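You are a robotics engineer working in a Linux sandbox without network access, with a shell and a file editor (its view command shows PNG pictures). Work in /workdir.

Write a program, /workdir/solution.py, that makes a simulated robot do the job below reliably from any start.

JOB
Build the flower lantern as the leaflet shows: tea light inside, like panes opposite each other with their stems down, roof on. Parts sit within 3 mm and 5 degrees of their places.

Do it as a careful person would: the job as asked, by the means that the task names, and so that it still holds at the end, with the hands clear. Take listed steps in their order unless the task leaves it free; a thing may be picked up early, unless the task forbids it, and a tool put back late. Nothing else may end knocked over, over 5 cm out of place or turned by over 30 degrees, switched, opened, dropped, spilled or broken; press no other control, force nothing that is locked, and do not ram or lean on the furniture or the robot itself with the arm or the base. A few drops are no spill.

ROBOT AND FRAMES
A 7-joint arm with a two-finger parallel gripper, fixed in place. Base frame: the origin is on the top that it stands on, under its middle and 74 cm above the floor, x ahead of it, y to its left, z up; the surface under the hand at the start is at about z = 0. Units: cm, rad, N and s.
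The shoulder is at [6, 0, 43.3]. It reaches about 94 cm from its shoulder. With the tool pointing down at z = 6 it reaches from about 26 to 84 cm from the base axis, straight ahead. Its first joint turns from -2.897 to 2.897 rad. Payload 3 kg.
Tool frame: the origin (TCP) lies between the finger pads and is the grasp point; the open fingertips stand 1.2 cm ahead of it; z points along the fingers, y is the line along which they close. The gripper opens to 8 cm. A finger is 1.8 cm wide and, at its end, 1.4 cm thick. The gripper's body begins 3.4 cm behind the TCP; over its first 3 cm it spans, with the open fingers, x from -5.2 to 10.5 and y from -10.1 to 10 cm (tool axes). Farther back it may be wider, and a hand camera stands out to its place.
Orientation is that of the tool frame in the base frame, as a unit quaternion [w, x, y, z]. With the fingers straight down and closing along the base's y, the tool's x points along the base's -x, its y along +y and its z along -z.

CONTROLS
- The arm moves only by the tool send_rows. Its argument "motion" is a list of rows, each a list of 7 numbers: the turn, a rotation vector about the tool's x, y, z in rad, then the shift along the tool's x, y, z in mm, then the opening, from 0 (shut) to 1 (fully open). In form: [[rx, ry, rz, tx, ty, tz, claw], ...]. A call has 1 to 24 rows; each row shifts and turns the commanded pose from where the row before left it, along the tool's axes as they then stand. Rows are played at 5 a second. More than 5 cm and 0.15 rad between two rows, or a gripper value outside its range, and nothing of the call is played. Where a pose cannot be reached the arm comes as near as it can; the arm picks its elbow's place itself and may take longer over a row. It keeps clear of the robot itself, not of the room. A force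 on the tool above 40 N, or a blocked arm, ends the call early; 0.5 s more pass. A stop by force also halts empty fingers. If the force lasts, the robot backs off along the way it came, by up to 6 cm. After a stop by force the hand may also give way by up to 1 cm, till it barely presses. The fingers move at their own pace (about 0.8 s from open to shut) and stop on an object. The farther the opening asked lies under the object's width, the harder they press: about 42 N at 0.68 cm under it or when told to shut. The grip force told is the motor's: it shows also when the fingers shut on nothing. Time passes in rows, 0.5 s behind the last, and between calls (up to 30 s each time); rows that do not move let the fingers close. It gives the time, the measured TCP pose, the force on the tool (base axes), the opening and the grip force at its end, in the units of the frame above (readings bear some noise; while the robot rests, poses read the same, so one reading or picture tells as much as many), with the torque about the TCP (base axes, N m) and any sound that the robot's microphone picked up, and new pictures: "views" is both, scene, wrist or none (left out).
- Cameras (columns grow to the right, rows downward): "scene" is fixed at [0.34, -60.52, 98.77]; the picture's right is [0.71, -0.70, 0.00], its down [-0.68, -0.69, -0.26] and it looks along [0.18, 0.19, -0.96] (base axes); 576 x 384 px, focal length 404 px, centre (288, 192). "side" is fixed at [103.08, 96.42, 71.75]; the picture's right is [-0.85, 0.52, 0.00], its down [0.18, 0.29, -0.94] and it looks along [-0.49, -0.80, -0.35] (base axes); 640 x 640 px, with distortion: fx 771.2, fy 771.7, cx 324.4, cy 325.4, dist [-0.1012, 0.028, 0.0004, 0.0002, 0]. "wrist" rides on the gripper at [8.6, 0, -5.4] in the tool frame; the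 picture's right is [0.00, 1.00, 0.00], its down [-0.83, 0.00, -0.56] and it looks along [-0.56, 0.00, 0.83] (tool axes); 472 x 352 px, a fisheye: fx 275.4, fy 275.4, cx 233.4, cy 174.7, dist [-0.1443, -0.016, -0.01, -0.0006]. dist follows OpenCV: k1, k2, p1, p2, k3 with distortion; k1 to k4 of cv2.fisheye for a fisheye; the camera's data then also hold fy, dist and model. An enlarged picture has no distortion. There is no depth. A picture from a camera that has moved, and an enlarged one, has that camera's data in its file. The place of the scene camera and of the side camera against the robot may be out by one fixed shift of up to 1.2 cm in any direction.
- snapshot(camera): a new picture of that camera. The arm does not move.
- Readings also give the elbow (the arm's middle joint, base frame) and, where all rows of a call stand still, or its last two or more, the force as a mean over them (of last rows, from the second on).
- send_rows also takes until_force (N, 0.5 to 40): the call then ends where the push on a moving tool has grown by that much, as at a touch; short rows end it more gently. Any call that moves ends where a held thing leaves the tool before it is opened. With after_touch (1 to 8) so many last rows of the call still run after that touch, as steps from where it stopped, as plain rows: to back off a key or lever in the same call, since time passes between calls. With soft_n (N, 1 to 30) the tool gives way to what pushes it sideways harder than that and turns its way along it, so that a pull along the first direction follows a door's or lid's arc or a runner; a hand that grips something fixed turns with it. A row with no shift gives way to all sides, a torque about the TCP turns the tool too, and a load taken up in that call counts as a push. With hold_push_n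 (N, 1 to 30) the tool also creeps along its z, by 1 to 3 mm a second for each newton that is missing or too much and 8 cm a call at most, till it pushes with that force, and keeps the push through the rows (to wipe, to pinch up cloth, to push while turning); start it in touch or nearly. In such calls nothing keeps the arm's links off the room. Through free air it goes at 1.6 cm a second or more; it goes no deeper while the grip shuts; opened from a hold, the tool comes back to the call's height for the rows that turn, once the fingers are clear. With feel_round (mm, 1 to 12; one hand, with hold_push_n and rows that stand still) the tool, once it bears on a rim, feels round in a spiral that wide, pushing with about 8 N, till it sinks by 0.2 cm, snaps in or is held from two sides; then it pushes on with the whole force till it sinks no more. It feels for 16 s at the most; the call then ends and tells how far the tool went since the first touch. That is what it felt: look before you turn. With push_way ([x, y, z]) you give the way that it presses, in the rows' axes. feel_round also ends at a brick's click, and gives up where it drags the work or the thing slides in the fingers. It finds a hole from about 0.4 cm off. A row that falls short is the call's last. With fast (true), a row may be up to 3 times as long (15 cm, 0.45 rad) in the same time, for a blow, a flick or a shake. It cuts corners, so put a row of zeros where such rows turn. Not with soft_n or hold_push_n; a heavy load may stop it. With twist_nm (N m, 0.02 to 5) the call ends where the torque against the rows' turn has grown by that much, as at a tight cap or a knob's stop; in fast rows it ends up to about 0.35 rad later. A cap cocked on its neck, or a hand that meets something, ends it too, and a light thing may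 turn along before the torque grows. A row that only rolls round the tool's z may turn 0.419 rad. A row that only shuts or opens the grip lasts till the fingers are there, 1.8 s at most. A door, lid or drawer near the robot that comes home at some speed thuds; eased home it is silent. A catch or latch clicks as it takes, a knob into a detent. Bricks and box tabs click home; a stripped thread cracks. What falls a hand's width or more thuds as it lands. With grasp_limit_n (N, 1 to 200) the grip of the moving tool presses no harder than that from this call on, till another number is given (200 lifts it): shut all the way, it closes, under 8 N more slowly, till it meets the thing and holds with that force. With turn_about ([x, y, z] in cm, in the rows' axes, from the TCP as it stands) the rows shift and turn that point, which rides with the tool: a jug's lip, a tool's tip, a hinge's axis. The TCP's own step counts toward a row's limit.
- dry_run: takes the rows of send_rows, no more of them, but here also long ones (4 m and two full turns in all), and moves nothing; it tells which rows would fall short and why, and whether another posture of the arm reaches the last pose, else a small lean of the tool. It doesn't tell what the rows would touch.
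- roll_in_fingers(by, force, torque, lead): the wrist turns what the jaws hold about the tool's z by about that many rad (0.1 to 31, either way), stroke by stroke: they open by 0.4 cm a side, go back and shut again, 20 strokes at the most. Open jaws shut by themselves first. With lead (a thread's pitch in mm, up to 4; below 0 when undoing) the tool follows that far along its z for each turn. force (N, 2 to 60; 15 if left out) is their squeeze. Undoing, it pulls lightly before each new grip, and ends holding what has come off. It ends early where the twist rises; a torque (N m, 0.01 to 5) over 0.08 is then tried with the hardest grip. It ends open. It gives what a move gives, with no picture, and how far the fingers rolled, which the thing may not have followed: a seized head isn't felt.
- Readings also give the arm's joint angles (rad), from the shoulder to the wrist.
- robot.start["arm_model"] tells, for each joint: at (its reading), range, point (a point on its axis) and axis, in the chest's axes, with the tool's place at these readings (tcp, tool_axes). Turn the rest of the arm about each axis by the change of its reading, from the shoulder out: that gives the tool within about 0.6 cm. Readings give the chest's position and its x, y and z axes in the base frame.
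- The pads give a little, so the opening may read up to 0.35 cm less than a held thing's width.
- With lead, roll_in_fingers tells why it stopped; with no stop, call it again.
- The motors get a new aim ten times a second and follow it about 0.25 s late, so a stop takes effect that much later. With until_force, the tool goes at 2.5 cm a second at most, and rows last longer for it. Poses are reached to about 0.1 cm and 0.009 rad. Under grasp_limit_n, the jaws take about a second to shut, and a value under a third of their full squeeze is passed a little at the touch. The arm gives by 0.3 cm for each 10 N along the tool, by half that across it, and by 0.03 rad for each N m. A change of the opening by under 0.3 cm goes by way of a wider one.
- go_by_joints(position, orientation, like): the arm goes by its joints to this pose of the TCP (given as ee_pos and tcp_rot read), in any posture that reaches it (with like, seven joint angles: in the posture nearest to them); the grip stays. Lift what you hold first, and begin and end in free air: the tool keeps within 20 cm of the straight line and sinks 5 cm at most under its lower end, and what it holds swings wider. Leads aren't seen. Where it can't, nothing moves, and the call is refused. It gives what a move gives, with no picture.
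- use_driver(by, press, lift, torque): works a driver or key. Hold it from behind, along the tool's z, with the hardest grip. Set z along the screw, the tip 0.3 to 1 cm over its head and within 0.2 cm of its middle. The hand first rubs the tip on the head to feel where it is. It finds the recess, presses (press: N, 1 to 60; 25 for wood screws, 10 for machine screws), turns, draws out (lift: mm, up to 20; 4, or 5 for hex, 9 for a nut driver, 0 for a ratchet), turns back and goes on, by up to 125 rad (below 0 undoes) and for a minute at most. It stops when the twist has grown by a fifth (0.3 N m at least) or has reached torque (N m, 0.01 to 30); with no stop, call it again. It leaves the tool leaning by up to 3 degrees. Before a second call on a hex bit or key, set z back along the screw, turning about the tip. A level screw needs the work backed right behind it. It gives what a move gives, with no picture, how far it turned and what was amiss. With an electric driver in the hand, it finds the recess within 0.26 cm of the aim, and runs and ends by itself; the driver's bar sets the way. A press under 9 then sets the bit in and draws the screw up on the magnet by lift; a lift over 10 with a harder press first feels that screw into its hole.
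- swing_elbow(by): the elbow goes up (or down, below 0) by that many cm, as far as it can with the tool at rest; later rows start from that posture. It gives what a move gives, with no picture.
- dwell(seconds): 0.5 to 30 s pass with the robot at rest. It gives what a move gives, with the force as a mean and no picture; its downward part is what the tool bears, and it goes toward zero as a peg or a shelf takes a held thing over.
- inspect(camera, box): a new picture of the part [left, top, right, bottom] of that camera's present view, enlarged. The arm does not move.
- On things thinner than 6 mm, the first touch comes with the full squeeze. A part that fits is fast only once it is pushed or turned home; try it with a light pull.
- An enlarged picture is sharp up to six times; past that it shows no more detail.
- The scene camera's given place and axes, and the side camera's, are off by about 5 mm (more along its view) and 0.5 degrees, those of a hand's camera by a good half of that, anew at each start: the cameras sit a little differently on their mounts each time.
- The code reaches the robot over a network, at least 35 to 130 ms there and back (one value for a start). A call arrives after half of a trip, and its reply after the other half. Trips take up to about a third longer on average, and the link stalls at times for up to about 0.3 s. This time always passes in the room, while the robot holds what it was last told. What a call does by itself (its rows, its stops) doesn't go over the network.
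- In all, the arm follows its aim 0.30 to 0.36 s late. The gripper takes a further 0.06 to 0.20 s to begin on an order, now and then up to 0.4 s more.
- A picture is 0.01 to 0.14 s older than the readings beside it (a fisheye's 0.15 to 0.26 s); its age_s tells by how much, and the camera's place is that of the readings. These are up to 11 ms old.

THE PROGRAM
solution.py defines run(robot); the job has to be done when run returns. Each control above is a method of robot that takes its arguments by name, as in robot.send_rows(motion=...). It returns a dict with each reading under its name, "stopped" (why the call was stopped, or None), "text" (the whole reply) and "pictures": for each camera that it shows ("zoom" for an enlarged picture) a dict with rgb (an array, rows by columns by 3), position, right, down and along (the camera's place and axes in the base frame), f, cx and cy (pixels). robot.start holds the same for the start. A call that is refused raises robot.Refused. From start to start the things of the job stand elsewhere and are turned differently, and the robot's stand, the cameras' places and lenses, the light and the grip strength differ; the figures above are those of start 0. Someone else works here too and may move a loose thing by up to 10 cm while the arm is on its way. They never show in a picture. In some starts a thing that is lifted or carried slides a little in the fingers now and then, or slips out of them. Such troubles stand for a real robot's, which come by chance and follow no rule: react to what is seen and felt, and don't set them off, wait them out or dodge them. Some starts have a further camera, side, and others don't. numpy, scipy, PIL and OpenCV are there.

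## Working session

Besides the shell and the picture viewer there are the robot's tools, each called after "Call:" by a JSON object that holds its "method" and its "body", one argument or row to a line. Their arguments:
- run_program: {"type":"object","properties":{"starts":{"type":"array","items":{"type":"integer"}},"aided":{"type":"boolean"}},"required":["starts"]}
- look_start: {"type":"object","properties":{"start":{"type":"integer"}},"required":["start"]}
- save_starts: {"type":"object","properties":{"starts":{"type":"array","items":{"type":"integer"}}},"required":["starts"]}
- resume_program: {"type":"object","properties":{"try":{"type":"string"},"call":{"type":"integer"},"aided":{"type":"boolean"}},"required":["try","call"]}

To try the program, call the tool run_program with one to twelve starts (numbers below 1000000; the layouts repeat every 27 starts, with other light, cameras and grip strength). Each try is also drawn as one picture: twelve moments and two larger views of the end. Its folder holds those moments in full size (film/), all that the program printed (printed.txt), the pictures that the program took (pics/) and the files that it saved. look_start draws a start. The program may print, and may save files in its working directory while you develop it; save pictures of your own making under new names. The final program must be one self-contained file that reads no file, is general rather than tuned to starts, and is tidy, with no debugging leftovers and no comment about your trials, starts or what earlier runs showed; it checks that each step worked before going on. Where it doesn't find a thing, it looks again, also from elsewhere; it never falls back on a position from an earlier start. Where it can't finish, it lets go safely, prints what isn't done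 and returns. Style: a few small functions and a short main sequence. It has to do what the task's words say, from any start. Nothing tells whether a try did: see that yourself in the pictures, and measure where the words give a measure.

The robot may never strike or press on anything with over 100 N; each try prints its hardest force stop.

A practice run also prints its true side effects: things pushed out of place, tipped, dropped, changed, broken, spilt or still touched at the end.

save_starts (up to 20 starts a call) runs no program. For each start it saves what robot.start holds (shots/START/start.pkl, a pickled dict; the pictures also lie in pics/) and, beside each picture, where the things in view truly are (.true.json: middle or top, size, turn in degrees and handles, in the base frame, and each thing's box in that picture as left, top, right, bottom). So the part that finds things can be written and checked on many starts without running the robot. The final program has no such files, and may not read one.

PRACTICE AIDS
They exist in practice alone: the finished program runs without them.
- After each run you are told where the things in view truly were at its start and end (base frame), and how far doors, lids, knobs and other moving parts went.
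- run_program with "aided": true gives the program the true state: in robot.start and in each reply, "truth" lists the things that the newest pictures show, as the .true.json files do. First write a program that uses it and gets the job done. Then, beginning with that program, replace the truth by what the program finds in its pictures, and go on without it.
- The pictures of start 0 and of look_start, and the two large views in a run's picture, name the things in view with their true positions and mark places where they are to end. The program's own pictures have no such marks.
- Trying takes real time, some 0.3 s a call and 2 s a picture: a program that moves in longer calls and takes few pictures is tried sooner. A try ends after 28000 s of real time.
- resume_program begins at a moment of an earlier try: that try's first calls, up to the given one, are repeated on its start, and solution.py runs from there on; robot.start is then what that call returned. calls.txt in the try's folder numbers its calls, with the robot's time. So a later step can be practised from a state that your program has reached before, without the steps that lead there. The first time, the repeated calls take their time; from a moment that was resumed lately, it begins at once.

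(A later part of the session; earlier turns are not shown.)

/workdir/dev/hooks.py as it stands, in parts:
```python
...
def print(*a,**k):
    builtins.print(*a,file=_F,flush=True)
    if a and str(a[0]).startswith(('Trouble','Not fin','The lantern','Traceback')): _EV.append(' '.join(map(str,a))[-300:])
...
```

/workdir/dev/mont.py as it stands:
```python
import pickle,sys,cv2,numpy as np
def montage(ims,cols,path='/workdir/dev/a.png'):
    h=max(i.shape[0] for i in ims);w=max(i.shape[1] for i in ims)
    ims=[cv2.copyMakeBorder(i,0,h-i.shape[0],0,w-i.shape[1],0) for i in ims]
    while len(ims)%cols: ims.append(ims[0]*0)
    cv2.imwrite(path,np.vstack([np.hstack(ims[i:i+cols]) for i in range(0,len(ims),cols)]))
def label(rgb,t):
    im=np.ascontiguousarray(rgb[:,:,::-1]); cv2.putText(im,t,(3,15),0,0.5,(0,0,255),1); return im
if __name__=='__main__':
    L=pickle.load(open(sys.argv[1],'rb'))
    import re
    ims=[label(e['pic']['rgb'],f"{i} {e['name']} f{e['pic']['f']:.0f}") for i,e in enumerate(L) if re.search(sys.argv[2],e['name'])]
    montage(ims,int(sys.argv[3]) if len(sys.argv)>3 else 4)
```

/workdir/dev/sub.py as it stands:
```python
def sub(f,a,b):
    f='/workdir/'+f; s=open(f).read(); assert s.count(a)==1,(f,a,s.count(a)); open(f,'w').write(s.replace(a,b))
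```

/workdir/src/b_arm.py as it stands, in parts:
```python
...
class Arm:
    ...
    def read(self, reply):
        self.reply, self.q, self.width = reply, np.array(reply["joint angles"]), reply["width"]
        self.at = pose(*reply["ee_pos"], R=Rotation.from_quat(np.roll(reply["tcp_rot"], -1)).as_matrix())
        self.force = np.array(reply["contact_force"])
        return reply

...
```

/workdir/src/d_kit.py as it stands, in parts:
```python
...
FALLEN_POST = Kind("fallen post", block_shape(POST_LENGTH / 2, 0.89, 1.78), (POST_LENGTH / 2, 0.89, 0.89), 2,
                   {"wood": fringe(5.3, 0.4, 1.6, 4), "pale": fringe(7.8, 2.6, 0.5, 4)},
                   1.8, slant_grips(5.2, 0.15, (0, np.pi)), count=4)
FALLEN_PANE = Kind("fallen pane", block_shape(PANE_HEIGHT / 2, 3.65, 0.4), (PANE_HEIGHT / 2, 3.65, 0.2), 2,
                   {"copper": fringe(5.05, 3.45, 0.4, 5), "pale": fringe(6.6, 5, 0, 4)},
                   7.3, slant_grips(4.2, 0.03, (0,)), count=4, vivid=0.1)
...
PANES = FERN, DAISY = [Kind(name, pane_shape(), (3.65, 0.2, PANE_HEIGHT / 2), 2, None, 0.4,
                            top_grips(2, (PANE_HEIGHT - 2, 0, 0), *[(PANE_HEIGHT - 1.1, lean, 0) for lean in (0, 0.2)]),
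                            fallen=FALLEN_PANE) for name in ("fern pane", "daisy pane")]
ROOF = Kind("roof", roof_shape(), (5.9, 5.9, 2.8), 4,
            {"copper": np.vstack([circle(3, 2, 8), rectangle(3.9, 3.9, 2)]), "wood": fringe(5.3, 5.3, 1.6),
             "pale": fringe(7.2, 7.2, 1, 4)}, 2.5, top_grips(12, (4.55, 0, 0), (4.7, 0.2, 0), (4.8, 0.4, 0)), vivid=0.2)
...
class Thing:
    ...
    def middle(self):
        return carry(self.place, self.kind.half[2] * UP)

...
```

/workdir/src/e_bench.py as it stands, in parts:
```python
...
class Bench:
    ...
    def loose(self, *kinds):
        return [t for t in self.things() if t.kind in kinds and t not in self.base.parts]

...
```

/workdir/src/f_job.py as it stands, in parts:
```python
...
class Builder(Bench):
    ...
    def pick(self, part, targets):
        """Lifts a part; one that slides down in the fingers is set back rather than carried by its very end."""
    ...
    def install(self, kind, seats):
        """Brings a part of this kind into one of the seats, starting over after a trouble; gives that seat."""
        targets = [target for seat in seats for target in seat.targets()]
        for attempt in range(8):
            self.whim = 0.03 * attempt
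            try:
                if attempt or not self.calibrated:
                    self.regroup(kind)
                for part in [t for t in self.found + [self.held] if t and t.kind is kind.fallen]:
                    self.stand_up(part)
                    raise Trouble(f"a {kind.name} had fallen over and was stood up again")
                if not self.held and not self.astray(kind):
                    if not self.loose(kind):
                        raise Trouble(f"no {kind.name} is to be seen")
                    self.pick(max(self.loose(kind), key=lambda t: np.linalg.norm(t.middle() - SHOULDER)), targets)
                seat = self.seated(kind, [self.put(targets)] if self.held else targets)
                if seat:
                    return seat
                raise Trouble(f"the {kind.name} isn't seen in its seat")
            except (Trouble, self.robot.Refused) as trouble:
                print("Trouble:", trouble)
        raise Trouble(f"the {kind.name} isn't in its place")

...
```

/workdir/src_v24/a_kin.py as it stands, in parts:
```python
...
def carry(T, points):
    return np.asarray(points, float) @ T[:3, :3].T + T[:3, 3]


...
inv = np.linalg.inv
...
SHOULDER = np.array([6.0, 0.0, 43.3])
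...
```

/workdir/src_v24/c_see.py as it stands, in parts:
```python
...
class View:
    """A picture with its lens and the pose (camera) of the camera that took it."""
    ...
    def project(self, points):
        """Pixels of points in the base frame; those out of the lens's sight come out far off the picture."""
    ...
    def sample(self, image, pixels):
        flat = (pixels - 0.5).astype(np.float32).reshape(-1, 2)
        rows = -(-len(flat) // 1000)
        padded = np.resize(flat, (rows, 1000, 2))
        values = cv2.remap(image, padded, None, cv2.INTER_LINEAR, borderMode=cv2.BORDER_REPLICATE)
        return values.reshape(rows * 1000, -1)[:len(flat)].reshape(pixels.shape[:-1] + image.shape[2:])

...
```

```bash
cd /workdir && cat dev/mk.sh dev/mkdrop.sh dev/drops.py dev/hooks.py dev/spy.py dev/sum.py dev/pic.py dev/fall.py dev/sub.py; ls runs
```

```text
cd /workdir; cat src/[a-g]_*.py dev/spy.py dev/hooks.py > solution.py; python3 -c "import solution"
cd /workdir; (cat src/[a-g]_*.py dev/spy.py dev/hooks.py; echo "DROPS=$1"; cat dev/drops.py) > solution.py; python3 -c "import solution"


# forced slip-outs: (kind name ending, nth pick of it, moment)
_CNT={}
def _drop(self,why):
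    print('Trouble forced drop',why,self.held.kind.name,self.arm.at[:3,3].round(1)); a=self.arm
    a.grip(a.width+0.8); a.grip(0)
_pick=Builder.pick
def pick(self,part,targets):
    k=part.kind.name[-4:]; self._key=None
    _pick(self,part,targets)
    _CNT[k]=_CNT.get(k,0)+1; self._key=(k,_CNT[k])
    if self._key+('lift',) in DROPS: _drop(self,'lift'); self.see_held()
Builder.pick=pick
_travel=Arm.travel
_put=Builder.put
def put(self,targets):
    if self._key and self._key+('carry',) in DROPS:
        self._key=None
        score,seat,T,q=self.plan_seat(self.in_hand,targets,self.arm.q)
        path=joint_path(self.arm.q,q,self.boxes(),self.riders(),self.arm.rng)
        vias=np.vstack([between(a,b,0.1) for a,b in zip([self.arm.q]+path,path)]); n=len(vias)*2//5
        self.arm.travel(vias[n],self.boxes(),self.riders()); _drop(self,'carry'); self.see_held()
    return _put(self,targets)
Builder.put=put
_lower=Builder.lower
def lower(self,T,depth):
    if self._key and self._key+('seat',) in DROPS:
        self._key=None; self.arm.line(moved(T,z=depth-0.6)@inv(self.in_hand),step=0.2,until_force=4); _drop(self,'seat')
    return _lower(self,T,depth)
Builder.lower=lower

import builtins
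_F=open('log.txt','w'); _EV=[]
def print(*a,**k):
    builtins.print(*a,file=_F,flush=True)
    if a and str(a[0]).startswith(('Trouble','Not fin','The lantern','Traceback')): _EV.append(' '.join(map(str,a))[-300:])
_NAMES={'base':'base','tea light':'light','post':'grooved','fern pane':'n pane','daisy pane':'y pane','roof':'roof','leaflet':'leaflet','post holder':'post holder','pane rack':'pane holder'}
import sys
def _err(self,thing):
    key=_NAMES.get(thing.kind.name,thing.kind.name[-4:]); key=' pane' if thing.kind in (FERN,DAISY) else key
    T=[t for t in (LOG[-1]['truth'] or LOG[-2]['truth'] or [] if len(LOG)>1 else []) if key in t['name'] and (key!=' pane' or 'holder' not in t['name'])]
    if not T: return ''
    t=min(T,key=lambda t:np.linalg.norm(thing.middle()-t['centre']))
    return f"ERR {(thing.middle()-t['centre']).round(2)} yaw {np.degrees(wrap(yaw_of(thing.place)-np.radians(t['yaw']),2*np.pi/thing.kind.turns)):.1f} tilt {t['tilt']}"
_locate=Bench.locate
def locate(self,thing,view,*a,**k):
    before=thing.place; ok=_locate(self,thing,view,*a,**k); D=inv(before)@thing.place
    print('LOC',sys._getframe(1).f_code.co_name,thing.kind.name,'ok' if ok else 'NO','%.2f'%thing.share,'pic',[i for i,e in enumerate(LOG) if e['pic'] is view.picture],'f%.0f'%view.f,thing.middle().round(1),'d',D[:3,3].round(2),turn_of(D).round(3),_err(self,thing))
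    if LOG: LOG[-1].setdefault('fits',[]).append((thing.kind.name,before,thing.place,view.camera,self.arm.at))
    return ok
import sys
Bench.locate=locate
def _wrap(cls,name,fmt):
    f=getattr(cls,name)
    def g(self,*a,**k):
        r=f(self,*a,**k); print(name.upper(),fmt(self,r,*a)); return r
    setattr(cls,name,g)
_wrap(Builder,'lower',lambda s,r,T,d:f"{r} {s.held.kind.name} {show(inv(T)@s.arm.at@s.in_hand)}")
_wrap(Builder,'plan_grip',lambda s,r,p,t:f"{p.kind.name} h {r[0][2,3]:.1f} lean {np.arcsin(r[0][2,0]):.2f} q {r[1].round(2)}")
_wrap(Bench,'read_flower',lambda s,r,p,v:f"{r} {p.kind.name} {p.middle().round(1)}")
_wrap(Bench,'calibrate',lambda s,r:f"{s.mount[:3,3]} {_err(s,s.base)}")
_wrap(Bench,"survey",lambda s,r,*a:f"missing {[t.kind.name for t in s.missing]}")
_wrap(Bench,'colour_match',lambda s,r,t,v:f'{t.kind.name} {r:.2f} {t.share:.2f} {_err(s,t)}')
_wrap(Bench,'read_grooves',lambda s,r,t,v:f'{r} {_err(s,t)}')
_run=run
def run(robot):
    try: _run(Spy(robot))
    except Exception: print(traceback.format_exc())
    finally: pickle.dump(LOG,open('log.pkl','wb'))
    builtins.print('\n'.join(_EV))



import pickle, time, traceback
np.set_printoptions(precision=3,suppress=True,linewidth=200)
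LOG=[]
class Spy:
    def __init__(s,r): s.r=r; s.start=r.start; s.Refused=r.Refused; s.n=0; s.truth=r.start.get('truth'); s.last=r.start; s.fix()
    def fix(s):
        if 'wrist' not in s.start.get('pictures',{}):
            a=s.r.snapshot(camera='wrist'); b=s.r.snapshot(camera='scene'); s.start=dict(s.start); s.start['pictures']={**a['pictures'],**b['pictures']}; s.start['truth']=b.get('truth')
    def __getattr__(s,name):
        f=getattr(s.r,name)
        def call(**kw):
            s.n+=1
            try: r=f(**kw)
            except s.Refused as e:
                print('  ',s.n,name,'REFUSED',e,np.round(kw.get('position',0),1),'from',np.round(s.last['joint angles'],2),'to',np.round(kw.get('like',0),2)); raise
            if r.get('truth'): s.truth=r['truth']
            for c,p in r.get('pictures',{}).items():
                LOG.append(dict(n=s.n,name=c,pic=p,ee=s.last['ee_pos'],rot=s.last['tcp_rot'],truth=r.get('truth'),kw=kw,width=s.last['width']))
            if name=='dry_run' and 'fall short' in r['text']: print('  ',s.n,'dry',r['text'][:150])
            if 'ee_pos' in r:
                s.last=r
                extra={k:v for k,v in r.items() if k not in ('text','truth','pictures','time_s','ee_pos','tcp_rot','contact_force','wrist_torque','width','grip_force','joint angles','elbow','chest position','chest axes','stopped') and 'allow' not in k and 'stopped in' not in k}
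                F=extra.pop('mean force',r['contact_force'])
                print('  ',s.n,name[:4],r['time_s'],r['ee_pos'],'F',np.round(F,1),'T',r['wrist_torque'],'w',r['width'],r['grip_force'],*(('q',np.array(r['joint angles']).round(2),'dq %.2f'%np.abs(np.array(kw['like'])-r['joint angles']).max()) if 'like' in kw else ()),(r['stopped'] or '')[:60],extra or '')
            return r
        return call
def tpose(t): return pose(*t['centre'][:2],t['foot_top_z'][0],np.radians(t['yaw']))
def show(T): return f"{T[:3,3].round(2)} yaw {np.degrees(yaw_of(T)):.1f} up {T[:2,2].round(3)}"
import sys,re,collections,numpy as np
good=collections.defaultdict(list); bad=collections.defaultdict(list); errs=collections.defaultdict(list)
for d in sys.argv[1:]:
    for l in open(d+'/log.txt'):
        m=re.match(r'LOC (\S+) (.*?) (ok|NO) (\S+) pic \[(\d*)\] f(\d+).*?ERR \[(.*?)\] yaw (\S+)',l)
        if not m: continue
        who,kind,ok,sh,pic,f,e,yaw=m.groups(); e=np.array(e.split(),float); sh=float(sh); kind=kind.replace('fern ','').replace('daisy ','')
        key=(who+('W' if f=='275' and who=='confirm' else ''),kind); lim=1.0 if who=='confirm' else 0.3
        right=np.linalg.norm(e)<(0.45 if who=="see_held" and kind=="pane" else lim) and (abs(float(yaw))<5 or who=="take_stock")
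        (good if right else bad)[key].append(sh)
        if ok=='ok': errs[key].append(np.linalg.norm(e))
        if ok=='ok' and not right and key[0]!='confirmW': print('FALSE+',d[5:],who,kind,sh,'pic',pic,e,yaw)
        if ok=='NO' and right: print('miss',d[5:],who,kind,sh,'pic',pic,'f',f)
for k in sorted(set(good)|set(bad)):
    g,b=np.sort(good[k]),np.sort(bad[k])
    print(*k,'good',len(g),g[:3],np.median(g) if len(g) else '','| bad',len(b),b[::-1][:3],'| maxerr %.2f'%max(errs[k] or [0]))
"""python3 dev/pic.py out.png run:pic[:nofit] ... : logged pictures with the last fitted outlines"""
exec(open('/workdir/dev/env.py').read())
K={k.name:k for k in (BASE,HOLDER,RACK,LEAFLET,LIGHT,POST,FERN,DAISY,ROOF)}
ims=[];cache={}
for a in sys.argv[2:]:
    r,i,*o=a.split(':'); d=glob.glob(f'/workdir/runs/{r}')[0]
    L=cache.setdefault(d,None) or pickle.load(open(d+'/log.pkl','rb')); cache[d]=L; e=L[int(i)]
    im=np.ascontiguousarray(e['pic']['rgb']).copy()
    if not o:
        for name,before,after,cam,at in e.get('fits',[]):
            v=View(e['pic'],cam); P,_=edges_in_sight(v,[(K[name].shape,after)],[])
            for u in v.project(P)[::2]: cv2.circle(im,tuple(int(x) for x in u),1,(255,0,0),-1)
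    s=480/max(im.shape[:2]); im=cv2.resize(im,None,fx=s,fy=s,interpolation=cv2.INTER_AREA); c=np.zeros((480,480,3),np.uint8); c[:im.shape[0],:im.shape[1]]=im
    cv2.putText(c,a,(4,474),0,0.5,(255,255,0),1); ims.append(c)
n=min(3,len(ims)); ims+=[ims[0]*0]*(-len(ims)%n)
cv2.imwrite(sys.argv[1],np.vstack([np.hstack(ims[i:i+n]) for i in range(0,len(ims),n)])[...,::-1])
exec(open('/workdir/dev/dry.py').read().split("def one")[0])
def setup(i):
    class R: start=start(i)
    b=B(R); b.arm.__class__=FA; arm=b.arm; arm.log=[]; arm.fail=[]; arm.tag=''
    th=[Thing(next(k for n,k in N.items() if n in t['name']),tpose(t)) for t in KNOWN[i]]
    get=lambda *k:[t for t in th if t.kind in k]
    b.base,b.leaflet,b.holder,b.rack=(get(k)[0] for k in (BASE,LEAFLET,HOLDER,RACK)); b.holder.parts=get(POST); b.rack.parts=get(FERN,DAISY)
    b.found=get(BASE,LEAFLET,HOLDER,RACK,ROOF); b.base.parts=[Thing(LIGHT,b.base.place@RING.poses[0])]; b.calibrated=True
    return b
def seat_scores(b,kind):
    store,stands,yaws,ends=(b.holder,HOLES,SIDES,SIDES[::2]) if kind is FALLEN_POST else (b.rack,SLOTS,SIDES[1::2],SIDES[:1])
    l,_,t=kind.half; up=pose(t,0,l,R=spin(1,-QUARTER))
    free=[store.place@T for T in stands if all(np.linalg.norm((p.place-store.place@T)[:2,3])>2 for p in store.parts)]
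    seat=Seat([inv(b.base.place)@T@y@up for T in free for y in yaws],STORE_DEPTH)
    return ''.join('#' if (s:=b.plan_seat(inv(g),seat.targets(),b.arm.q)[0])>0.1 else '+' if s>-9 else '.' for g,c in kind.grips[:4])
def one(i):
    b=setup(i); far=lambda t:np.linalg.norm(t.middle()-SHOULDER); out=[]
    for k in range(4):
        b.take_away(max(b.loose(POST),key=far)); out.append(seat_scores(b,FALLEN_POST)); b.base.parts.append(Thing(POST,b.base.place@SOCKETS[k].poses[0]))
    out.append('|')
    for kind in (FERN,FERN,DAISY,DAISY):
        b.take_away(max(b.loose(kind),key=lambda t:abs((inv(b.rack.place)@t.place)[1,3]))); out.append(seat_scores(b,FALLEN_PANE))
    return f'{i:2d} '+' '.join(out)
if __name__=='__main__': print('\n'.join(mp.Pool().map(one,range(27),1)))
def sub(f,a,b):
    f='/workdir/'+f; s=open(f).read(); assert s.count(a)==1,(f,a,s.count(a)); open(f,'w').write(s.replace(a,b))
003_start3
004_start21
005_start9
006_start0
007_start0
008_start0
009_start0
010_start0
011_start1
011_start13
011_start2
011_start21
011_start4
011_start8
012_start0
012_start5
013_start0
013_start4
013_start5
014_start10
014_start13
014_start14
014_start21
014_start24
014_start4
015_start11
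015_start12
015_start15
015_start16
015_start17
015_start18
015_start20
015_start3
015_start6
015_start7
015_start8
015_start9
016_start10000
016_start1020
016_start11005
016_start12009
016_start2006
016_start3001
016_start4002
016_start5019
016_start6022
016_start7023
016_start8025
016_start9026
017_start10000
017_start11005
017_start3001
017_start5019
017_start6022
017_start8025
018_start20007
018_start21011
018_start22017
018_start23022
018_start24020
018_start25004
018_start26012
018_start3001
018_start5019
018_start6022
019_start30001
019_start31009
019_start32021
019_start33004
019_start34016
020_start40510
020_start41503
020_start42518
020_start43510
020_start44510
020_start45511
020_start46512
020_start47512
020_start48517
020_start49494
020_start50495
020_start51496
021_start10
021_start20
021_start26012
021_start41503
021_start44510
021_start5019
021_start54006
021_start54008
021_start54009
021_start54015
021_start54021
021_start54022
022_start10
022_start41503
022_start55090
022_start55103
022_start55107
022_start55116
023_start123052
023_start171483
023_start176394
023_start182195
023_start200587
023_start403957
023_start452977
023_start605682
023_start606120
023_start733494
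023_start736859
023_start764649
024_start206125
024_start206699
024_start235379
024_start244722
024_start250021
024_start315333
024_start336895
024_start536485
024_start60983
024_start64113
024_start659108
024_start743828
```

```bash
cd /workdir && python3 - <<'E'
import sys; sys.path.insert(0,'dev')
from sub import sub
sub('dev/hooks.py',"_NAMES={'base':'base',","_NAMES={'fallen post':'grooved','base':'base',")
sub('dev/hooks.py',"if thing.kind in (FERN,DAISY) else key","if thing.kind in (FERN,DAISY,FALLEN_PANE) else key")
sub('dev/pic.py',"FERN,DAISY,ROOF)}","FERN,DAISY,ROOF,FALLEN_POST,FALLEN_PANE)}")
sub('dev/drops.py',"k=part.kind.name[-4:];","k=part.kind.name[-4:]+('F' if 'fallen' in part.kind.name else '');")
sub('src/f_job.py',"""                    self.pick(max(self.loose(kind), key=lambda t: np.linalg.norm(t.middle() - SHOULDER)), targets)
""","""                    centre = self.rack.middle() if kind in PANES else SHOULDER
                    self.pick(max(self.loose(kind), key=lambda t: np.linalg.norm(t.middle() - centre)), targets)
""")
E
cat dev/env.py; sh dev/mkdrop.sh "[('post',2,'carry'),('pane',2,'carry')]"; tail -30 runs/024_start659108/log.txt | cut -c1-200 | head -5; ls runs/024_start659108
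```

```text
import sys,pickle,json,glob; sys.path.insert(0,'/workdir/dev')
for _f in ('a_kin','b_arm','c_see','d_kit'): exec(open(f'/workdir/src/{_f}.py').read())
from lib import start,truth
from mont import montage,label
np.set_printoptions(precision=2,suppress=True,linewidth=200)
def tpose(t): return pose(*t['centre'][:2],t['foot_top_z'][0],np.radians(t['yaw']))
READ_FLOWER True daisy pane [62.2 10.3  6.1]
LOC take_stock fern pane ok 0.81 pic [128] f512 [59.8 14.   6. ] d [-0.05  0.04 -0.  ] [0.    0.    0.009] ERR [-0.02  0.06 -0.05] yaw 0.6 tilt 0
READ_FLOWER True fern pane [59.8 14.   6. ]
LOC take_stock fern pane ok 0.72 pic [128] f512 [57.3 17.6  6. ] d [-0.02  0.03 -0.  ] [-0.001  0.     0.001] ERR [ 0.04  0.02 -0.05] yaw 0.2 tilt 0
READ_FLOWER True daisy pane [57.3 17.6  6. ]
calls.txt
film
film.png
log.pkl
log.txt
pics
printed.txt
solution.py
```

Call:
{"method": "run_program", "body": {
  "starts": [659108,70002,70016,70021],
  "aided": true
}}

```text
start 659108: the program ran to its end; ended at 1226 s after 930 calls; force stops 0; side effects: none; picture: runs/025_start659108/film.png
truly, at the start (base frame, cm): slate lantern base middle [42.9, -5.6, 1.6], turned 91.0 degrees; battery tea light middle [59.6, -14.3, 1.9], turned 38.0 degrees; grooved post middle [26.1, -19.8, 7.2], turned 30.0 degrees; grooved post middle [23.2, -14.6, 7.2], turned 120.0 degrees; grooved post middle [31.3, -16.9, 7.2], turned 120.0 degrees; grooved post middle [28.4, -11.7, 7.2], turned -150.0 degrees; fern pane middle [64.7, 6.6, 6.1], turned 34.0 degrees; daisy pane middle [62.2, 10.3, 6.1], turned 34.0 degrees; fern pane middle [59.8, 13.9, 6.1], turned 34.0 degrees; daisy pane middle [57.3, 17.6, 6.1], turned 34.0 degrees; lantern roof middle [16.9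, -31.3, 2.8], turned 73.0 degrees; lantern leaflet middle [35.9, 22.9, 13.3], turned 34.0 degrees; pane holder middle [61.0, 12.1, 1.5], turned 34.0 degrees
truly, at the end (base frame, cm): slate lantern base middle [42.9, -5.6, 1.6], turned 91.0 degrees; battery tea light middle [42.8, -5.6, 4.5], turned 75.0 degrees; grooved post middle [47.0, -1.4, 7.1], turned -89.0 degrees; grooved post middle [38.7, -9.9, 7.1], turned 1.0 degrees; grooved post middle [47.1, -9.7, 7.1], turned 91.0 degrees; grooved post middle [38.6, -1.5, 7.1], turned -89.0 degrees; fern pane middle [42.9, -9.8, 7.9], turned 1.0 degrees; daisy pane middle [62.5, 9.9, 6.0], turned 34.0 degrees; fern pane middle [58.9, 9.6, 7.7], turned 37.0 degrees; daisy pane middle [57.3, 17.6, 6.1], turned 34.0 degrees; lantern roof middle [16.9, -31.3, 2.8], turned 73.0 degrees; post holder middle [27.3, -15.8, 1.5], turned 29.0 degrees; lantern leaflet middle [35.9, 22.9, 13.3], turned 34.0 degrees; pane holder middle [61.0, 12.1, 1.5], turned 34.0 degrees
Trouble forced drop carry post [ 38.4 -26.1  21.6]
Trouble: the post has slipped out
Trouble: a post had fallen over and was stood up again
Trouble: the post slid in the fingers and was set back
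Trouble forced drop carry fern pane [58.  11.3 22.6]
Trouble: the fern pane has slipped out
Trouble: the fallen pane isn't where it was
Trouble: the fern pane isn't seen in its seat
Trouble: the fern pane isn't seen in its seat
Trouble: the fern pane isn't seen in its seat
Trouble: the fern pane isn't seen in its seat
Trouble: the fern pane isn't seen in its seat
Trouble: the fern pane isn't seen in its seat
Not finished, as the fern pane isn't in its place. Still to set in: fern pane, daisy pane, daisy pane, roof

start 70002: the program ran to its end; ended at 1043 s after 819 calls; force stops 0; side effects: none; picture: runs/025_start70002/film.png
truly, at the start (base frame, cm): slate lantern base middle [34.4, 39.1, 1.6], turned 58.0 degrees; battery tea light middle [1.0, 72.3, 1.9], turned -132.0 degrees; grooved post middle [14.0, 27.7, 7.2], turned 106.0 degrees; grooved post middle [8.3, 26.0, 7.2], turned -164.0 degrees; grooved post middle [12.4, 33.4, 7.2], turned -164.0 degrees; grooved post middle [6.6, 31.7, 7.2], turned -74.0 degrees; fern pane middle [24.2, 65.6, 6.1], turned 121.0 degrees; daisy pane middle [20.5, 63.3, 6.1], turned 121.0 degrees; fern pane middle [16.7, 61.0, 6.1], turned 121.0 degrees; daisy pane middle [12.9, 58.7, 6.1], turned 121.0 degrees; lantern roof middle [28.6, 21.1, 2.8], turned 88.0 degrees; lantern leaflet middle [-13.4, 50.3, 13.3], turned 90.0 degrees; post holder middle [10.3, 29.7, 1.5], turned 106.0 degrees; pane holder middle [18.6, 62.2, 1.5], turned 121.0 degrees
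truly, at the end (base frame, cm): slate lantern base middle [34.4, 39.1, 1.6], turned 58.0 degrees; battery tea light middle [34.4, 39.1, 4.5], turned -168.0 degrees; grooved post middle [33.1, 44.9, 7.1], turned -122.0 degrees; grooved post middle [35.7, 33.3, 7.1], turned 57.0 degrees; grooved post middle [40.2, 40.5, 7.1], turned 148.0 degrees; grooved post middle [28.6, 37.8, 7.1], turned -32.0 degrees; fern pane middle [32.2, 35.6, 7.9], turned 148.0 degrees; daisy pane middle [20.5, 63.3, 6.1], turned 121.0 degrees; fern pane middle [29.9, 54.1, 0.2], turned 36.0 degrees; daisy pane middle [12.9, 58.7, 6.1], turned 121.0 degrees; lantern roof middle [28.6, 21.1, 2.8], turned 88.0 degrees; post holder middle [10.3, 29.7, 1.5], turned 106.0 degrees
Trouble forced drop carry post [16.8 36.2 17.4]
Trouble: the post has slipped out
Trouble: a post had fallen over and was stood up again
Trouble forced drop carry fern pane [21.6 58.1 26.3]
Trouble: the fern pane has slipped out
Trouble: the fern pane isn't seen in its seat
Trouble: the fern pane isn't seen in its seat
Trouble: the fern pane isn't seen in its seat
Trouble: the fern pane isn't seen in its seat
Trouble: the fern pane isn't seen in its seat
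Trouble: the fern pane isn't seen in its seat
Trouble: the fern pane isn't seen in its seat
Not finished, as the fern pane isn't in its place. Still to set in: fern pane, daisy pane, daisy pane, roof

start 70016: the program ran to its end; ended at 1195 s after 950 calls; force stops 0; side effects: none; picture: runs/025_start70016/film.png
truly, at the start (base frame, cm): slate lantern base middle [37.6, 8.9, 1.6], turned 177.0 degrees; battery tea light middle [51.8, 26.4, 1.9], turned -138.0 degrees; grooved post middle [18.1, 15.3, 7.2], turned -14.0 degrees; grooved post middle [19.6, 21.2, 7.2], turned 76.0 degrees; grooved post middle [24.0, 13.9, 7.2], turned 76.0 degrees; grooved post middle [25.4, 19.7, 7.2], turned 166.0 degrees; fern pane middle [66.9, 7.4, 6.1], turned 13.0 degrees; daisy pane middle [65.9, 11.6, 6.1], turned 13.0 degrees; fern pane middle [64.9, 15.9, 6.1], turned 13.0 degrees; daisy pane middle [63.9, 20.2, 6.1], turned 13.0 degrees; lantern roof middle [6.4, 32.4, 2.8], turned -6.0 degrees; pane holder middle [65.4, 13.8, 1.5], turned 13.0 degrees; post holder middle [21.8, 17.5, 1.5], turned -14.0 degrees
truly, at the end (base frame, cm): slate lantern base middle [37.6, 8.9, 1.6], turned 177.0 degrees; battery tea light middle [37.5, 8.9, 4.5], turned 148.0 degrees; grooved post middle [33.6, 13.4, 7.1], turned -93.0 degrees; grooved post middle [33.2, 5.0, 7.1], turned -3.0 degrees; grooved post middle [41.5, 4.5, 7.1], turned 87.0 degrees; grooved post middle [42.0, 12.9, 7.1], turned 177.0 degrees; fern pane middle [37.3, 4.7, 7.9], turned 177.0 degrees; daisy pane middle [65.9, 11.6, 6.1], turned 13.0 degrees; fern pane middle [59.7, 34.1, 0.2], turned 16.0 degrees; daisy pane middle [63.9, 20.2, 6.1], turned 13.0 degrees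; lantern roof middle [6.4, 32.4, 2.8], turned -6.0 degrees; pane holder middle [65.4, 13.8, 1.5], turned 13.0 degrees; post holder middle [21.8, 17.5, 1.5], turned -14.0 degrees
Trouble forced drop carry post [35.5 11.5 21.6]
Trouble: the post has slipped out
Trouble: a post had fallen over and was stood up again
Trouble forced drop carry fern pane [57.3 21.9 33.6]
Trouble: the fern pane has slipped out
Trouble: the fern pane isn't seen in its seat
Trouble: the fern pane isn't seen in its seat
Trouble: the fern pane isn't seen in its seat
Trouble: the fern pane isn't seen in its seat
Trouble: the fern pane isn't seen in its seat
Trouble: the fern pane isn't seen in its seat
Trouble: the fern pane isn't seen in its seat
Not finished, as the fern pane isn't in its place. Still to set in: fern pane, daisy pane, daisy pane, roof

start 70021: the program ran to its end; ended at 819 s after 614 calls; force stops 0; side effects: none; picture: runs/025_start70021/film.png
truly, at the start (base frame, cm): slate lantern base middle [9.8, -28.1, 1.6], turned 4.0 degrees; battery tea light middle [27.9, -27.6, 1.9], turned 74.0 degrees; grooved post middle [24.2, -8.5, 7.2], turned -86.0 degrees; grooved post middle [30.1, -8.1, 7.2], turned 4.0 degrees; grooved post middle [24.6, -14.5, 7.2], turned 4.0 degrees; grooved post middle [30.6, -14.0, 7.2], turned 94.0 degrees; fern pane middle [20.1, -42.6, 6.1], turned -123.0 degrees; daisy pane middle [23.8, -45.0, 6.1], turned -123.0 degrees; fern pane middle [27.5, -47.4, 6.1], turned -123.0 degrees; daisy pane middle [31.2, -49.8, 6.1], turned -123.0 degrees; lantern roof middle [26.3, 11.6, 2.8], turned -70.0 degrees; pane holder middle [25.6, -46.2, 1.5], turned -123.0 degrees
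truly, at the end (base frame, cm): slate lantern base middle [9.8, -28.1, 1.6], turned 4.0 degrees; battery tea light middle [9.9, -28.0, 4.5], turned 93.0 degrees; grooved post middle [24.2, -8.5, 7.2], turned -86.0 degrees; grooved post middle [30.0, -15.2, 3.9], turned -109.0 degrees; grooved post middle [24.6, -14.5, 7.2], turned 4.0 degrees; grooved post middle [5.9, -32.5, 7.1], turned 4.0 degrees; fern pane middle [20.1, -42.6, 6.1], turned -123.0 degrees; daisy pane middle [23.8, -45.0, 6.1], turned -123.0 degrees; fern pane middle [27.5, -47.4, 6.1], turned -123.0 degrees; daisy pane middle [31.2, -49.8, 6.1], turned -123.0 degrees; lantern roof middle [18.1, 10.5, 2.8], turned -69.0 degrees; pane holder middle [25.6, -46.2, 1.5], turned -123.0 degrees
Trouble forced drop carry post [ 31.  -20.   18.4]
Trouble: the post has slipped out
Trouble: the fingers don't get round the fallen post
Trouble: the fingers missed the fallen post
Trouble: the fingers missed the fallen post
Trouble: the fallen post can't be gripped so that it can be set in
Trouble: the fallen post isn't where it was
Trouble: the fingers don't get round the fallen post
Trouble: the fallen post can't be gripped so that it can be set in
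Not finished, as the post isn't in its place. Still to set in: post, post, post, fern pane, fern pane, daisy pane, daisy pane, roof
```

```bash
cd /workdir && for s in 70002 70016; do echo == $s; awk '/forced drop carry fern/{f=1} f' runs/025_start$s/log.txt | grep -E 'fallen|SURVEY' | head -24 | cut -c1-190; done
```

```text
== 70002
SURVEY missing []
LOC confirm fallen pane NO 0.21 pic [96] f275 [-9.  75.   0.2] d [0. 0. 0.] [0. 0. 0.] ERR [-21.9  16.3  -5.9] yaw -17.9 tilt 0
LOC confirm fallen pane NO 0.03 pic [96] f275 [32.5 12.   0.2] d [0. 0. 0.] [0. 0. 0.] ERR [  0.3 -23.6  -7.7] yaw -44.9 tilt 0
LOC confirm fallen pane NO 0.28 pic [101] f275 [-10.   74.5   0.2] d [-0. -0.  0.] [ 0.  0. -0.] ERR [-22.9  15.8  -5.9] yaw -35.1 tilt 0
LOC confirm fallen pane NO 0.04 pic [101] f275 [38.  18.   0.2] d [0. 0. 0.] [ 0.  0. -0.] ERR [  5.8 -17.6  -7.7] yaw 18.2 tilt 0
LOC confirm fallen pane NO 0.42 pic [102] f275 [-1.  68.5  0.2] d [0. 0. 0.] [ 0.  0. -0.] ERR [-13.9   9.8  -5.9] yaw 70.5 tilt 0
LOC confirm fallen pane NO 0.33 pic [102] f275 [-6.  75.   0.2] d [0. 0. 0.] [ 0.  0. -0.] ERR [-18.9  16.3  -5.9] yaw -17.9 tilt 0
LOC confirm fallen pane NO 0.30 pic [102] f275 [-1.  63.5  0.2] d [0. 0. 0.] [ 0.  0. -0.] ERR [-13.9   4.8  -5.9] yaw 50.9 tilt 0
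LOC confirm fallen pane NO 0.51 pic [104] f275 [ 29.  -15.    0.2] d [0. 0. 0.] [0. 0. 0.] ERR [ -3.2 -50.6  -7.7] yaw 29.6 tilt 0
LOC confirm fallen pane NO 0.01 pic [105] f275 [27.5 12.5  0.2] d [ 0. -0.  0.] [ 0.  0. -0.] ERR [ -4.7 -23.1  -7.7] yaw -50.6 tilt 0
LOC confirm fallen pane NO 0.03 pic [105] f275 [37.5 21.5  0.2] d [-0.  0.  0.] [ 0.  0. -0.] ERR [  5.3 -14.1  -7.7] yaw 23.9 tilt 0
LOC confirm fallen pane NO 0.18 pic [105] f275 [37.  16.   0.2] d [0. 0. 0.] [ 0.  0. -0.] ERR [  4.8 -19.6  -7.7] yaw 18.2 tilt 0
LOC confirm fallen pane NO 0.02 pic [106] f275 [27.5 12.5  0.2] d [ 0. -0.  0.] [ 0.  0. -0.] ERR [ -4.7 -23.1  -7.7] yaw -50.6 tilt 0
LOC confirm fallen pane NO 0.05 pic [106] f275 [37.5 22.   0.2] d [0. 0. 0.] [0. 0. 0.] ERR [  5.3 -13.6  -7.7] yaw 29.6 tilt 0
LOC confirm fallen pane NO 0.03 pic [106] f275 [20.  18.   0.2] d [0. 0. 0.] [0. 0. 0.] ERR [-12.2 -17.6  -7.7] yaw 54.9 tilt 0
LOC confirm fallen pane NO 0.23 pic [107] f275 [-9.5 74.5  0.2] d [0. 0. 0.] [0. 0. 0.] ERR [-22.4  15.8  -5.9] yaw -17.9 tilt 0
LOC confirm fallen pane NO 0.13 pic [107] f275 [-4.5 75.   0.2] d [0. 0. 0.] [0. 0. 0.] ERR [-17.4  16.3  -5.9] yaw -86.6 tilt 0
LOC confirm fallen pane NO 0.26 pic [107] f275 [-15.   74.5   0.2] d [0. 0. 0.] [ 0.  0. -0.] ERR [-27.9  15.8  -5.9] yaw 10.8 tilt 0
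LOC confirm fallen pane NO 0.25 pic [108] f275 [20.  18.5  0.2] d [0. 0. 0.] [ 0.  0. -0.] ERR [-12.2 -17.1  -7.7] yaw 49.2 tilt 0
LOC confirm fallen pane NO 0.00 pic [109] f275 [26.  12.5  0.2] d [-0.  0.  0.] [0. 0. 0.] ERR [ -6.2 -23.1  -7.7] yaw -62.1 tilt 0
LOC confirm fallen pane NO 0.02 pic [109] f275 [37.5 21.5  0.2] d [0. 0. 0.] [0. 0. 0.] ERR [  5.3 -14.1  -7.7] yaw 23.9 tilt 0
LOC confirm fallen pane NO 0.26 pic [109] f275 [20.  19.   0.2] d [0. 0. 0.] [0. 0. 0.] ERR [-12.2 -16.6  -7.7] yaw 60.6 tilt 0
LOC confirm fallen pane NO 0.12 pic [109] f275 [31.  12.   0.2] d [0. 0. 0.] [0. 0. 0.] ERR [ -1.2 -23.6  -7.7] yaw -62.1 tilt 0
SURVEY missing []
== 70016
SURVEY missing []
LOC confirm fallen pane NO 0.29 pic [103] f275 [65.  44.   0.2] d [-0.  0.  0.] [0. 0. 0.] ERR [5.3 9.9 0. ] yaw -35.6 tilt 90
LOC confirm fallen pane NO 0.22 pic [108] f275 [65.  45.   0.2] d [0. 0. 0.] [0. 0. 0.] ERR [ 5.3 10.9  0. ] yaw -24.1 tilt 90
LOC confirm fallen pane ok 0.97 pic [108] f275 [59.8 34.1  0.2] d [2.89 0.74 0.03] [0.    0.    0.216] ERR [0.13 0.03 0.03] yaw 88.1 tilt 90
COLOUR_MATCH fallen pane 0.06 0.97 ERR [0.13 0.03 0.03] yaw 88.1 tilt 90
LOC confirm fallen pane NO 0.06 pic [110] f275 [ 8.5 41.   0.2] d [-0. -0.  0.] [ 0.  0. -0.] ERR [-28.8  36.3  -7.7] yaw 88.9 tilt 0
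LOC confirm fallen pane NO 0.49 pic [110] f275 [-2.  74.   0.2] d [0. 0. 0.] [ 0.  0. -0.] ERR [-61.7  39.9   0. ] yaw 75.7 tilt 90
LOC confirm fallen pane NO 0.22 pic [112] f275 [63.5 47.5  0.2] d [0. 0. 0.] [ 0.  0. -0.] ERR [ 3.8 13.4  0. ] yaw -4.5 tilt 90
LOC confirm fallen pane NO 0.47 pic [112] f275 [ 64.5 -17.5   0.2] d [0. 0. 0.] [ 0.  0. -0.] ERR [ -1.4 -29.1  -5.9] yaw 78.7 tilt 0
LOC confirm fallen pane NO 0.24 pic [112] f275 [66.5 26.   0.2] d [0. 0. 0.] [ 0.  0. -0.] ERR [ 2.6  5.8 -5.9] yaw 84.4 tilt 0
LOC confirm fallen pane NO 0.00 pic [113] f275 [ 6.5 41.   0.2] d [0. 0. 0.] [0. 0. 0.] ERR [-30.8  36.3  -7.7] yaw 77.5 tilt 0
LOC confirm fallen pane NO 0.10 pic [113] f275 [15.  33.   0.2] d [-0.  0.  0.] [0. 0. 0.] ERR [-22.3  28.3  -7.7] yaw -28.0 tilt 0
LOC confirm fallen pane NO 0.11 pic [113] f275 [-2.5 29.   0.2] d [-0.  0.  0.] [0. 0. 0.] ERR [-39.8  24.3  -7.7] yaw 25.9 tilt 0
LOC confirm fallen pane NO 0.36 pic [114] f275 [15.  32.5  0.2] d [-0. -0.  0.] [0. 0. 0.] ERR [-22.3  27.8  -7.7] yaw 25.9 tilt 0
LOC confirm fallen pane NO 0.26 pic [115] f275 [-2.  34.   0.2] d [0. 0. 0.] [ 0.  0. -0.] ERR [-39.3  29.3  -7.7] yaw 8.7 tilt 0
LOC confirm fallen pane NO 0.10 pic [115] f275 [-2.5 29.   0.2] d [ 0. -0.  0.] [ 0.  0. -0.] ERR [-39.8  24.3  -7.7] yaw 14.5 tilt 0
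LOC confirm fallen pane NO 0.09 pic [116] f275 [45.5 23.   0.2] d [0. 0. 0.] [ 0.  0. -0.] ERR [-14.2 -11.1   0. ] yaw -4.5 tilt 90
LOC confirm fallen pane NO 0.42 pic [116] f275 [ 18.5 -13.    0.2] d [-0.  0.  0.] [0. 0. 0.] ERR [-18.8 -17.7  -7.7] yaw 71.8 tilt 0
LOC confirm fallen pane NO 0.36 pic [117] f275 [64.5 45.5  0.2] d [0. 0. 0.] [ 0.  0. -0.] ERR [ 4.8 11.4  0. ] yaw -18.4 tilt 90
LOC confirm fallen pane NO 0.14 pic [117] f275 [-3.  35.5  0.2] d [0. 0. 0.] [0. 0. 0.] ERR [-40.3  30.8  -7.7] yaw -10.8 tilt 0
LOC confirm fallen pane NO 0.22 pic [119] f275 [64.  46.5  0.2] d [0. 0. 0.] [0. 0. 0.] ERR [ 4.3 12.4  0. ] yaw -35.6 tilt 90
LOC confirm fallen pane NO 0.29 pic [119] f275 [15.  33.   0.2] d [0. 0. 0.] [ 0.  0. -0.] ERR [-22.3  28.3  -7.7] yaw -5.1 tilt 0
LOC confirm fallen pane NO 0.14 pic [120] f275 [51.  10.   0.2] d [-0.  0.  0.] [0. 0. 0.] ERR [-14.9  -1.6  -5.9] yaw -44.0 tilt 0
LOC confirm fallen pane ok 0.86 pic [120] f275 [63.7 52.3  0.2] d [-3.04  3.01  0.04] [0.   0.   0.04] ERR [ 4.01 18.17  0.04] yaw -61.9 tilt 90
```

```bash
cd /workdir && python3 dev/pic.py pics/a1.png 025_start70016:108:n 025_start70016:103:n 025_start70002:96:n 025_start70002:102:n 025_start70016:120 025_start70002:107:n
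```

```text
(no output)
```

View /workdir/pics/a1.png

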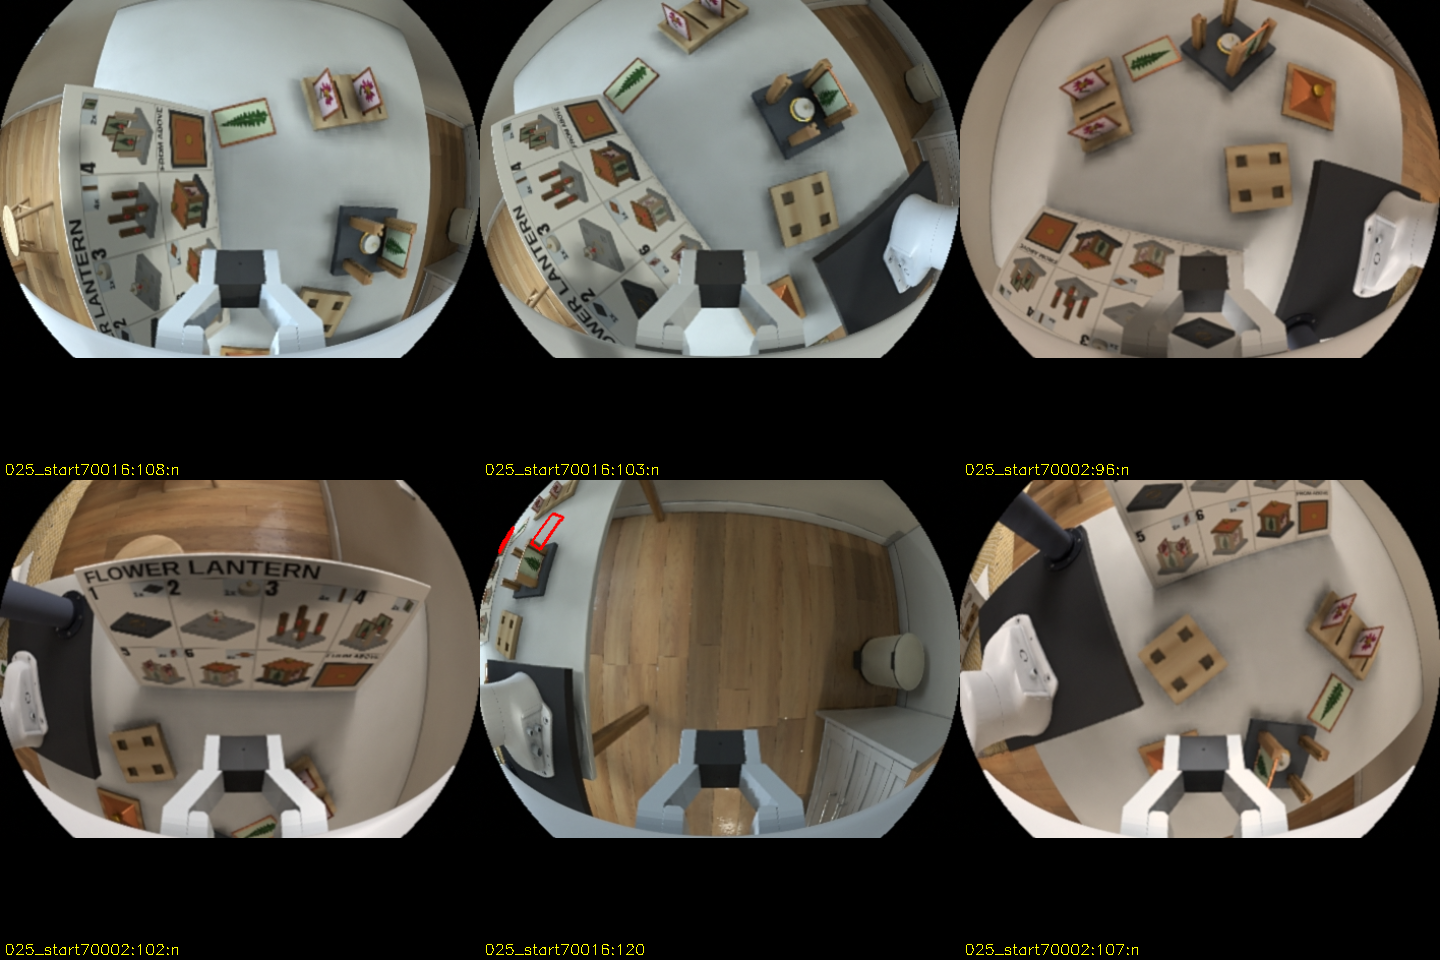

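```bash
cd /workdir && cat > dev/face.py <<'E'
exec(open('/workdir/dev/env.py').read())
ims=[];T={}
def rect(v,place,img,f):
    xs=np.arange(-4.6,4.6,0.04); zs=np.arange(11.5,-1,-0.04); P=np.stack(np.meshgrid(xs,[0.],zs,indexing='ij'),-1)[:,0].transpose(1,0,2)
    return v.sample(img,v.project(carry(place,f(P))))
for r in ('025_start70016','025_start70002','025_start659108'):
    L=pickle.load(open(f'runs/{r}/log.pkl','rb')); n=0
    for e in L:
        for name,before,after,cam,at in e.get('fits',[]):
            if name.endswith('n pane') and 'fallen' not in name or name.startswith('daisy'):
                eye=(inv(after)@cam)[:3,3]
                if abs(eye[1])>13 and e['pic']['f']>300 and n<4:
                    v=View(e['pic'],cam); ims.append(rect(v,after,v.rgb,lambda P:P).astype(np.uint8)); n+=1
cv2.imwrite('pics/a1.png',np.vstack([np.hstack(ims[i:i+6]) for i in (0,6)])[...,::-1])
L=pickle.load(open('runs/025_start70016/log.pkl','rb')); e=L[108]
for name,before,after,cam,at in e['fits']:
    if np.linalg.norm(after[:2,3]-[59.8,34.1])<0.5:
        v=View(e['pic'],cam)
        for y in np.arange(0,5,0.4): print('%.1f'%y, v.sample(v.tones,v.project(carry(after,[(x,y,0.4) for x in np.linspace(-3,3,7)]))).mean(0), v.sample(v.tones,v.project(carry(after,[(x,-y,0.4) for x in np.linspace(-3,3,7)]))).mean(0))
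E
python3 dev/face.py
```

```text
(no output)
```

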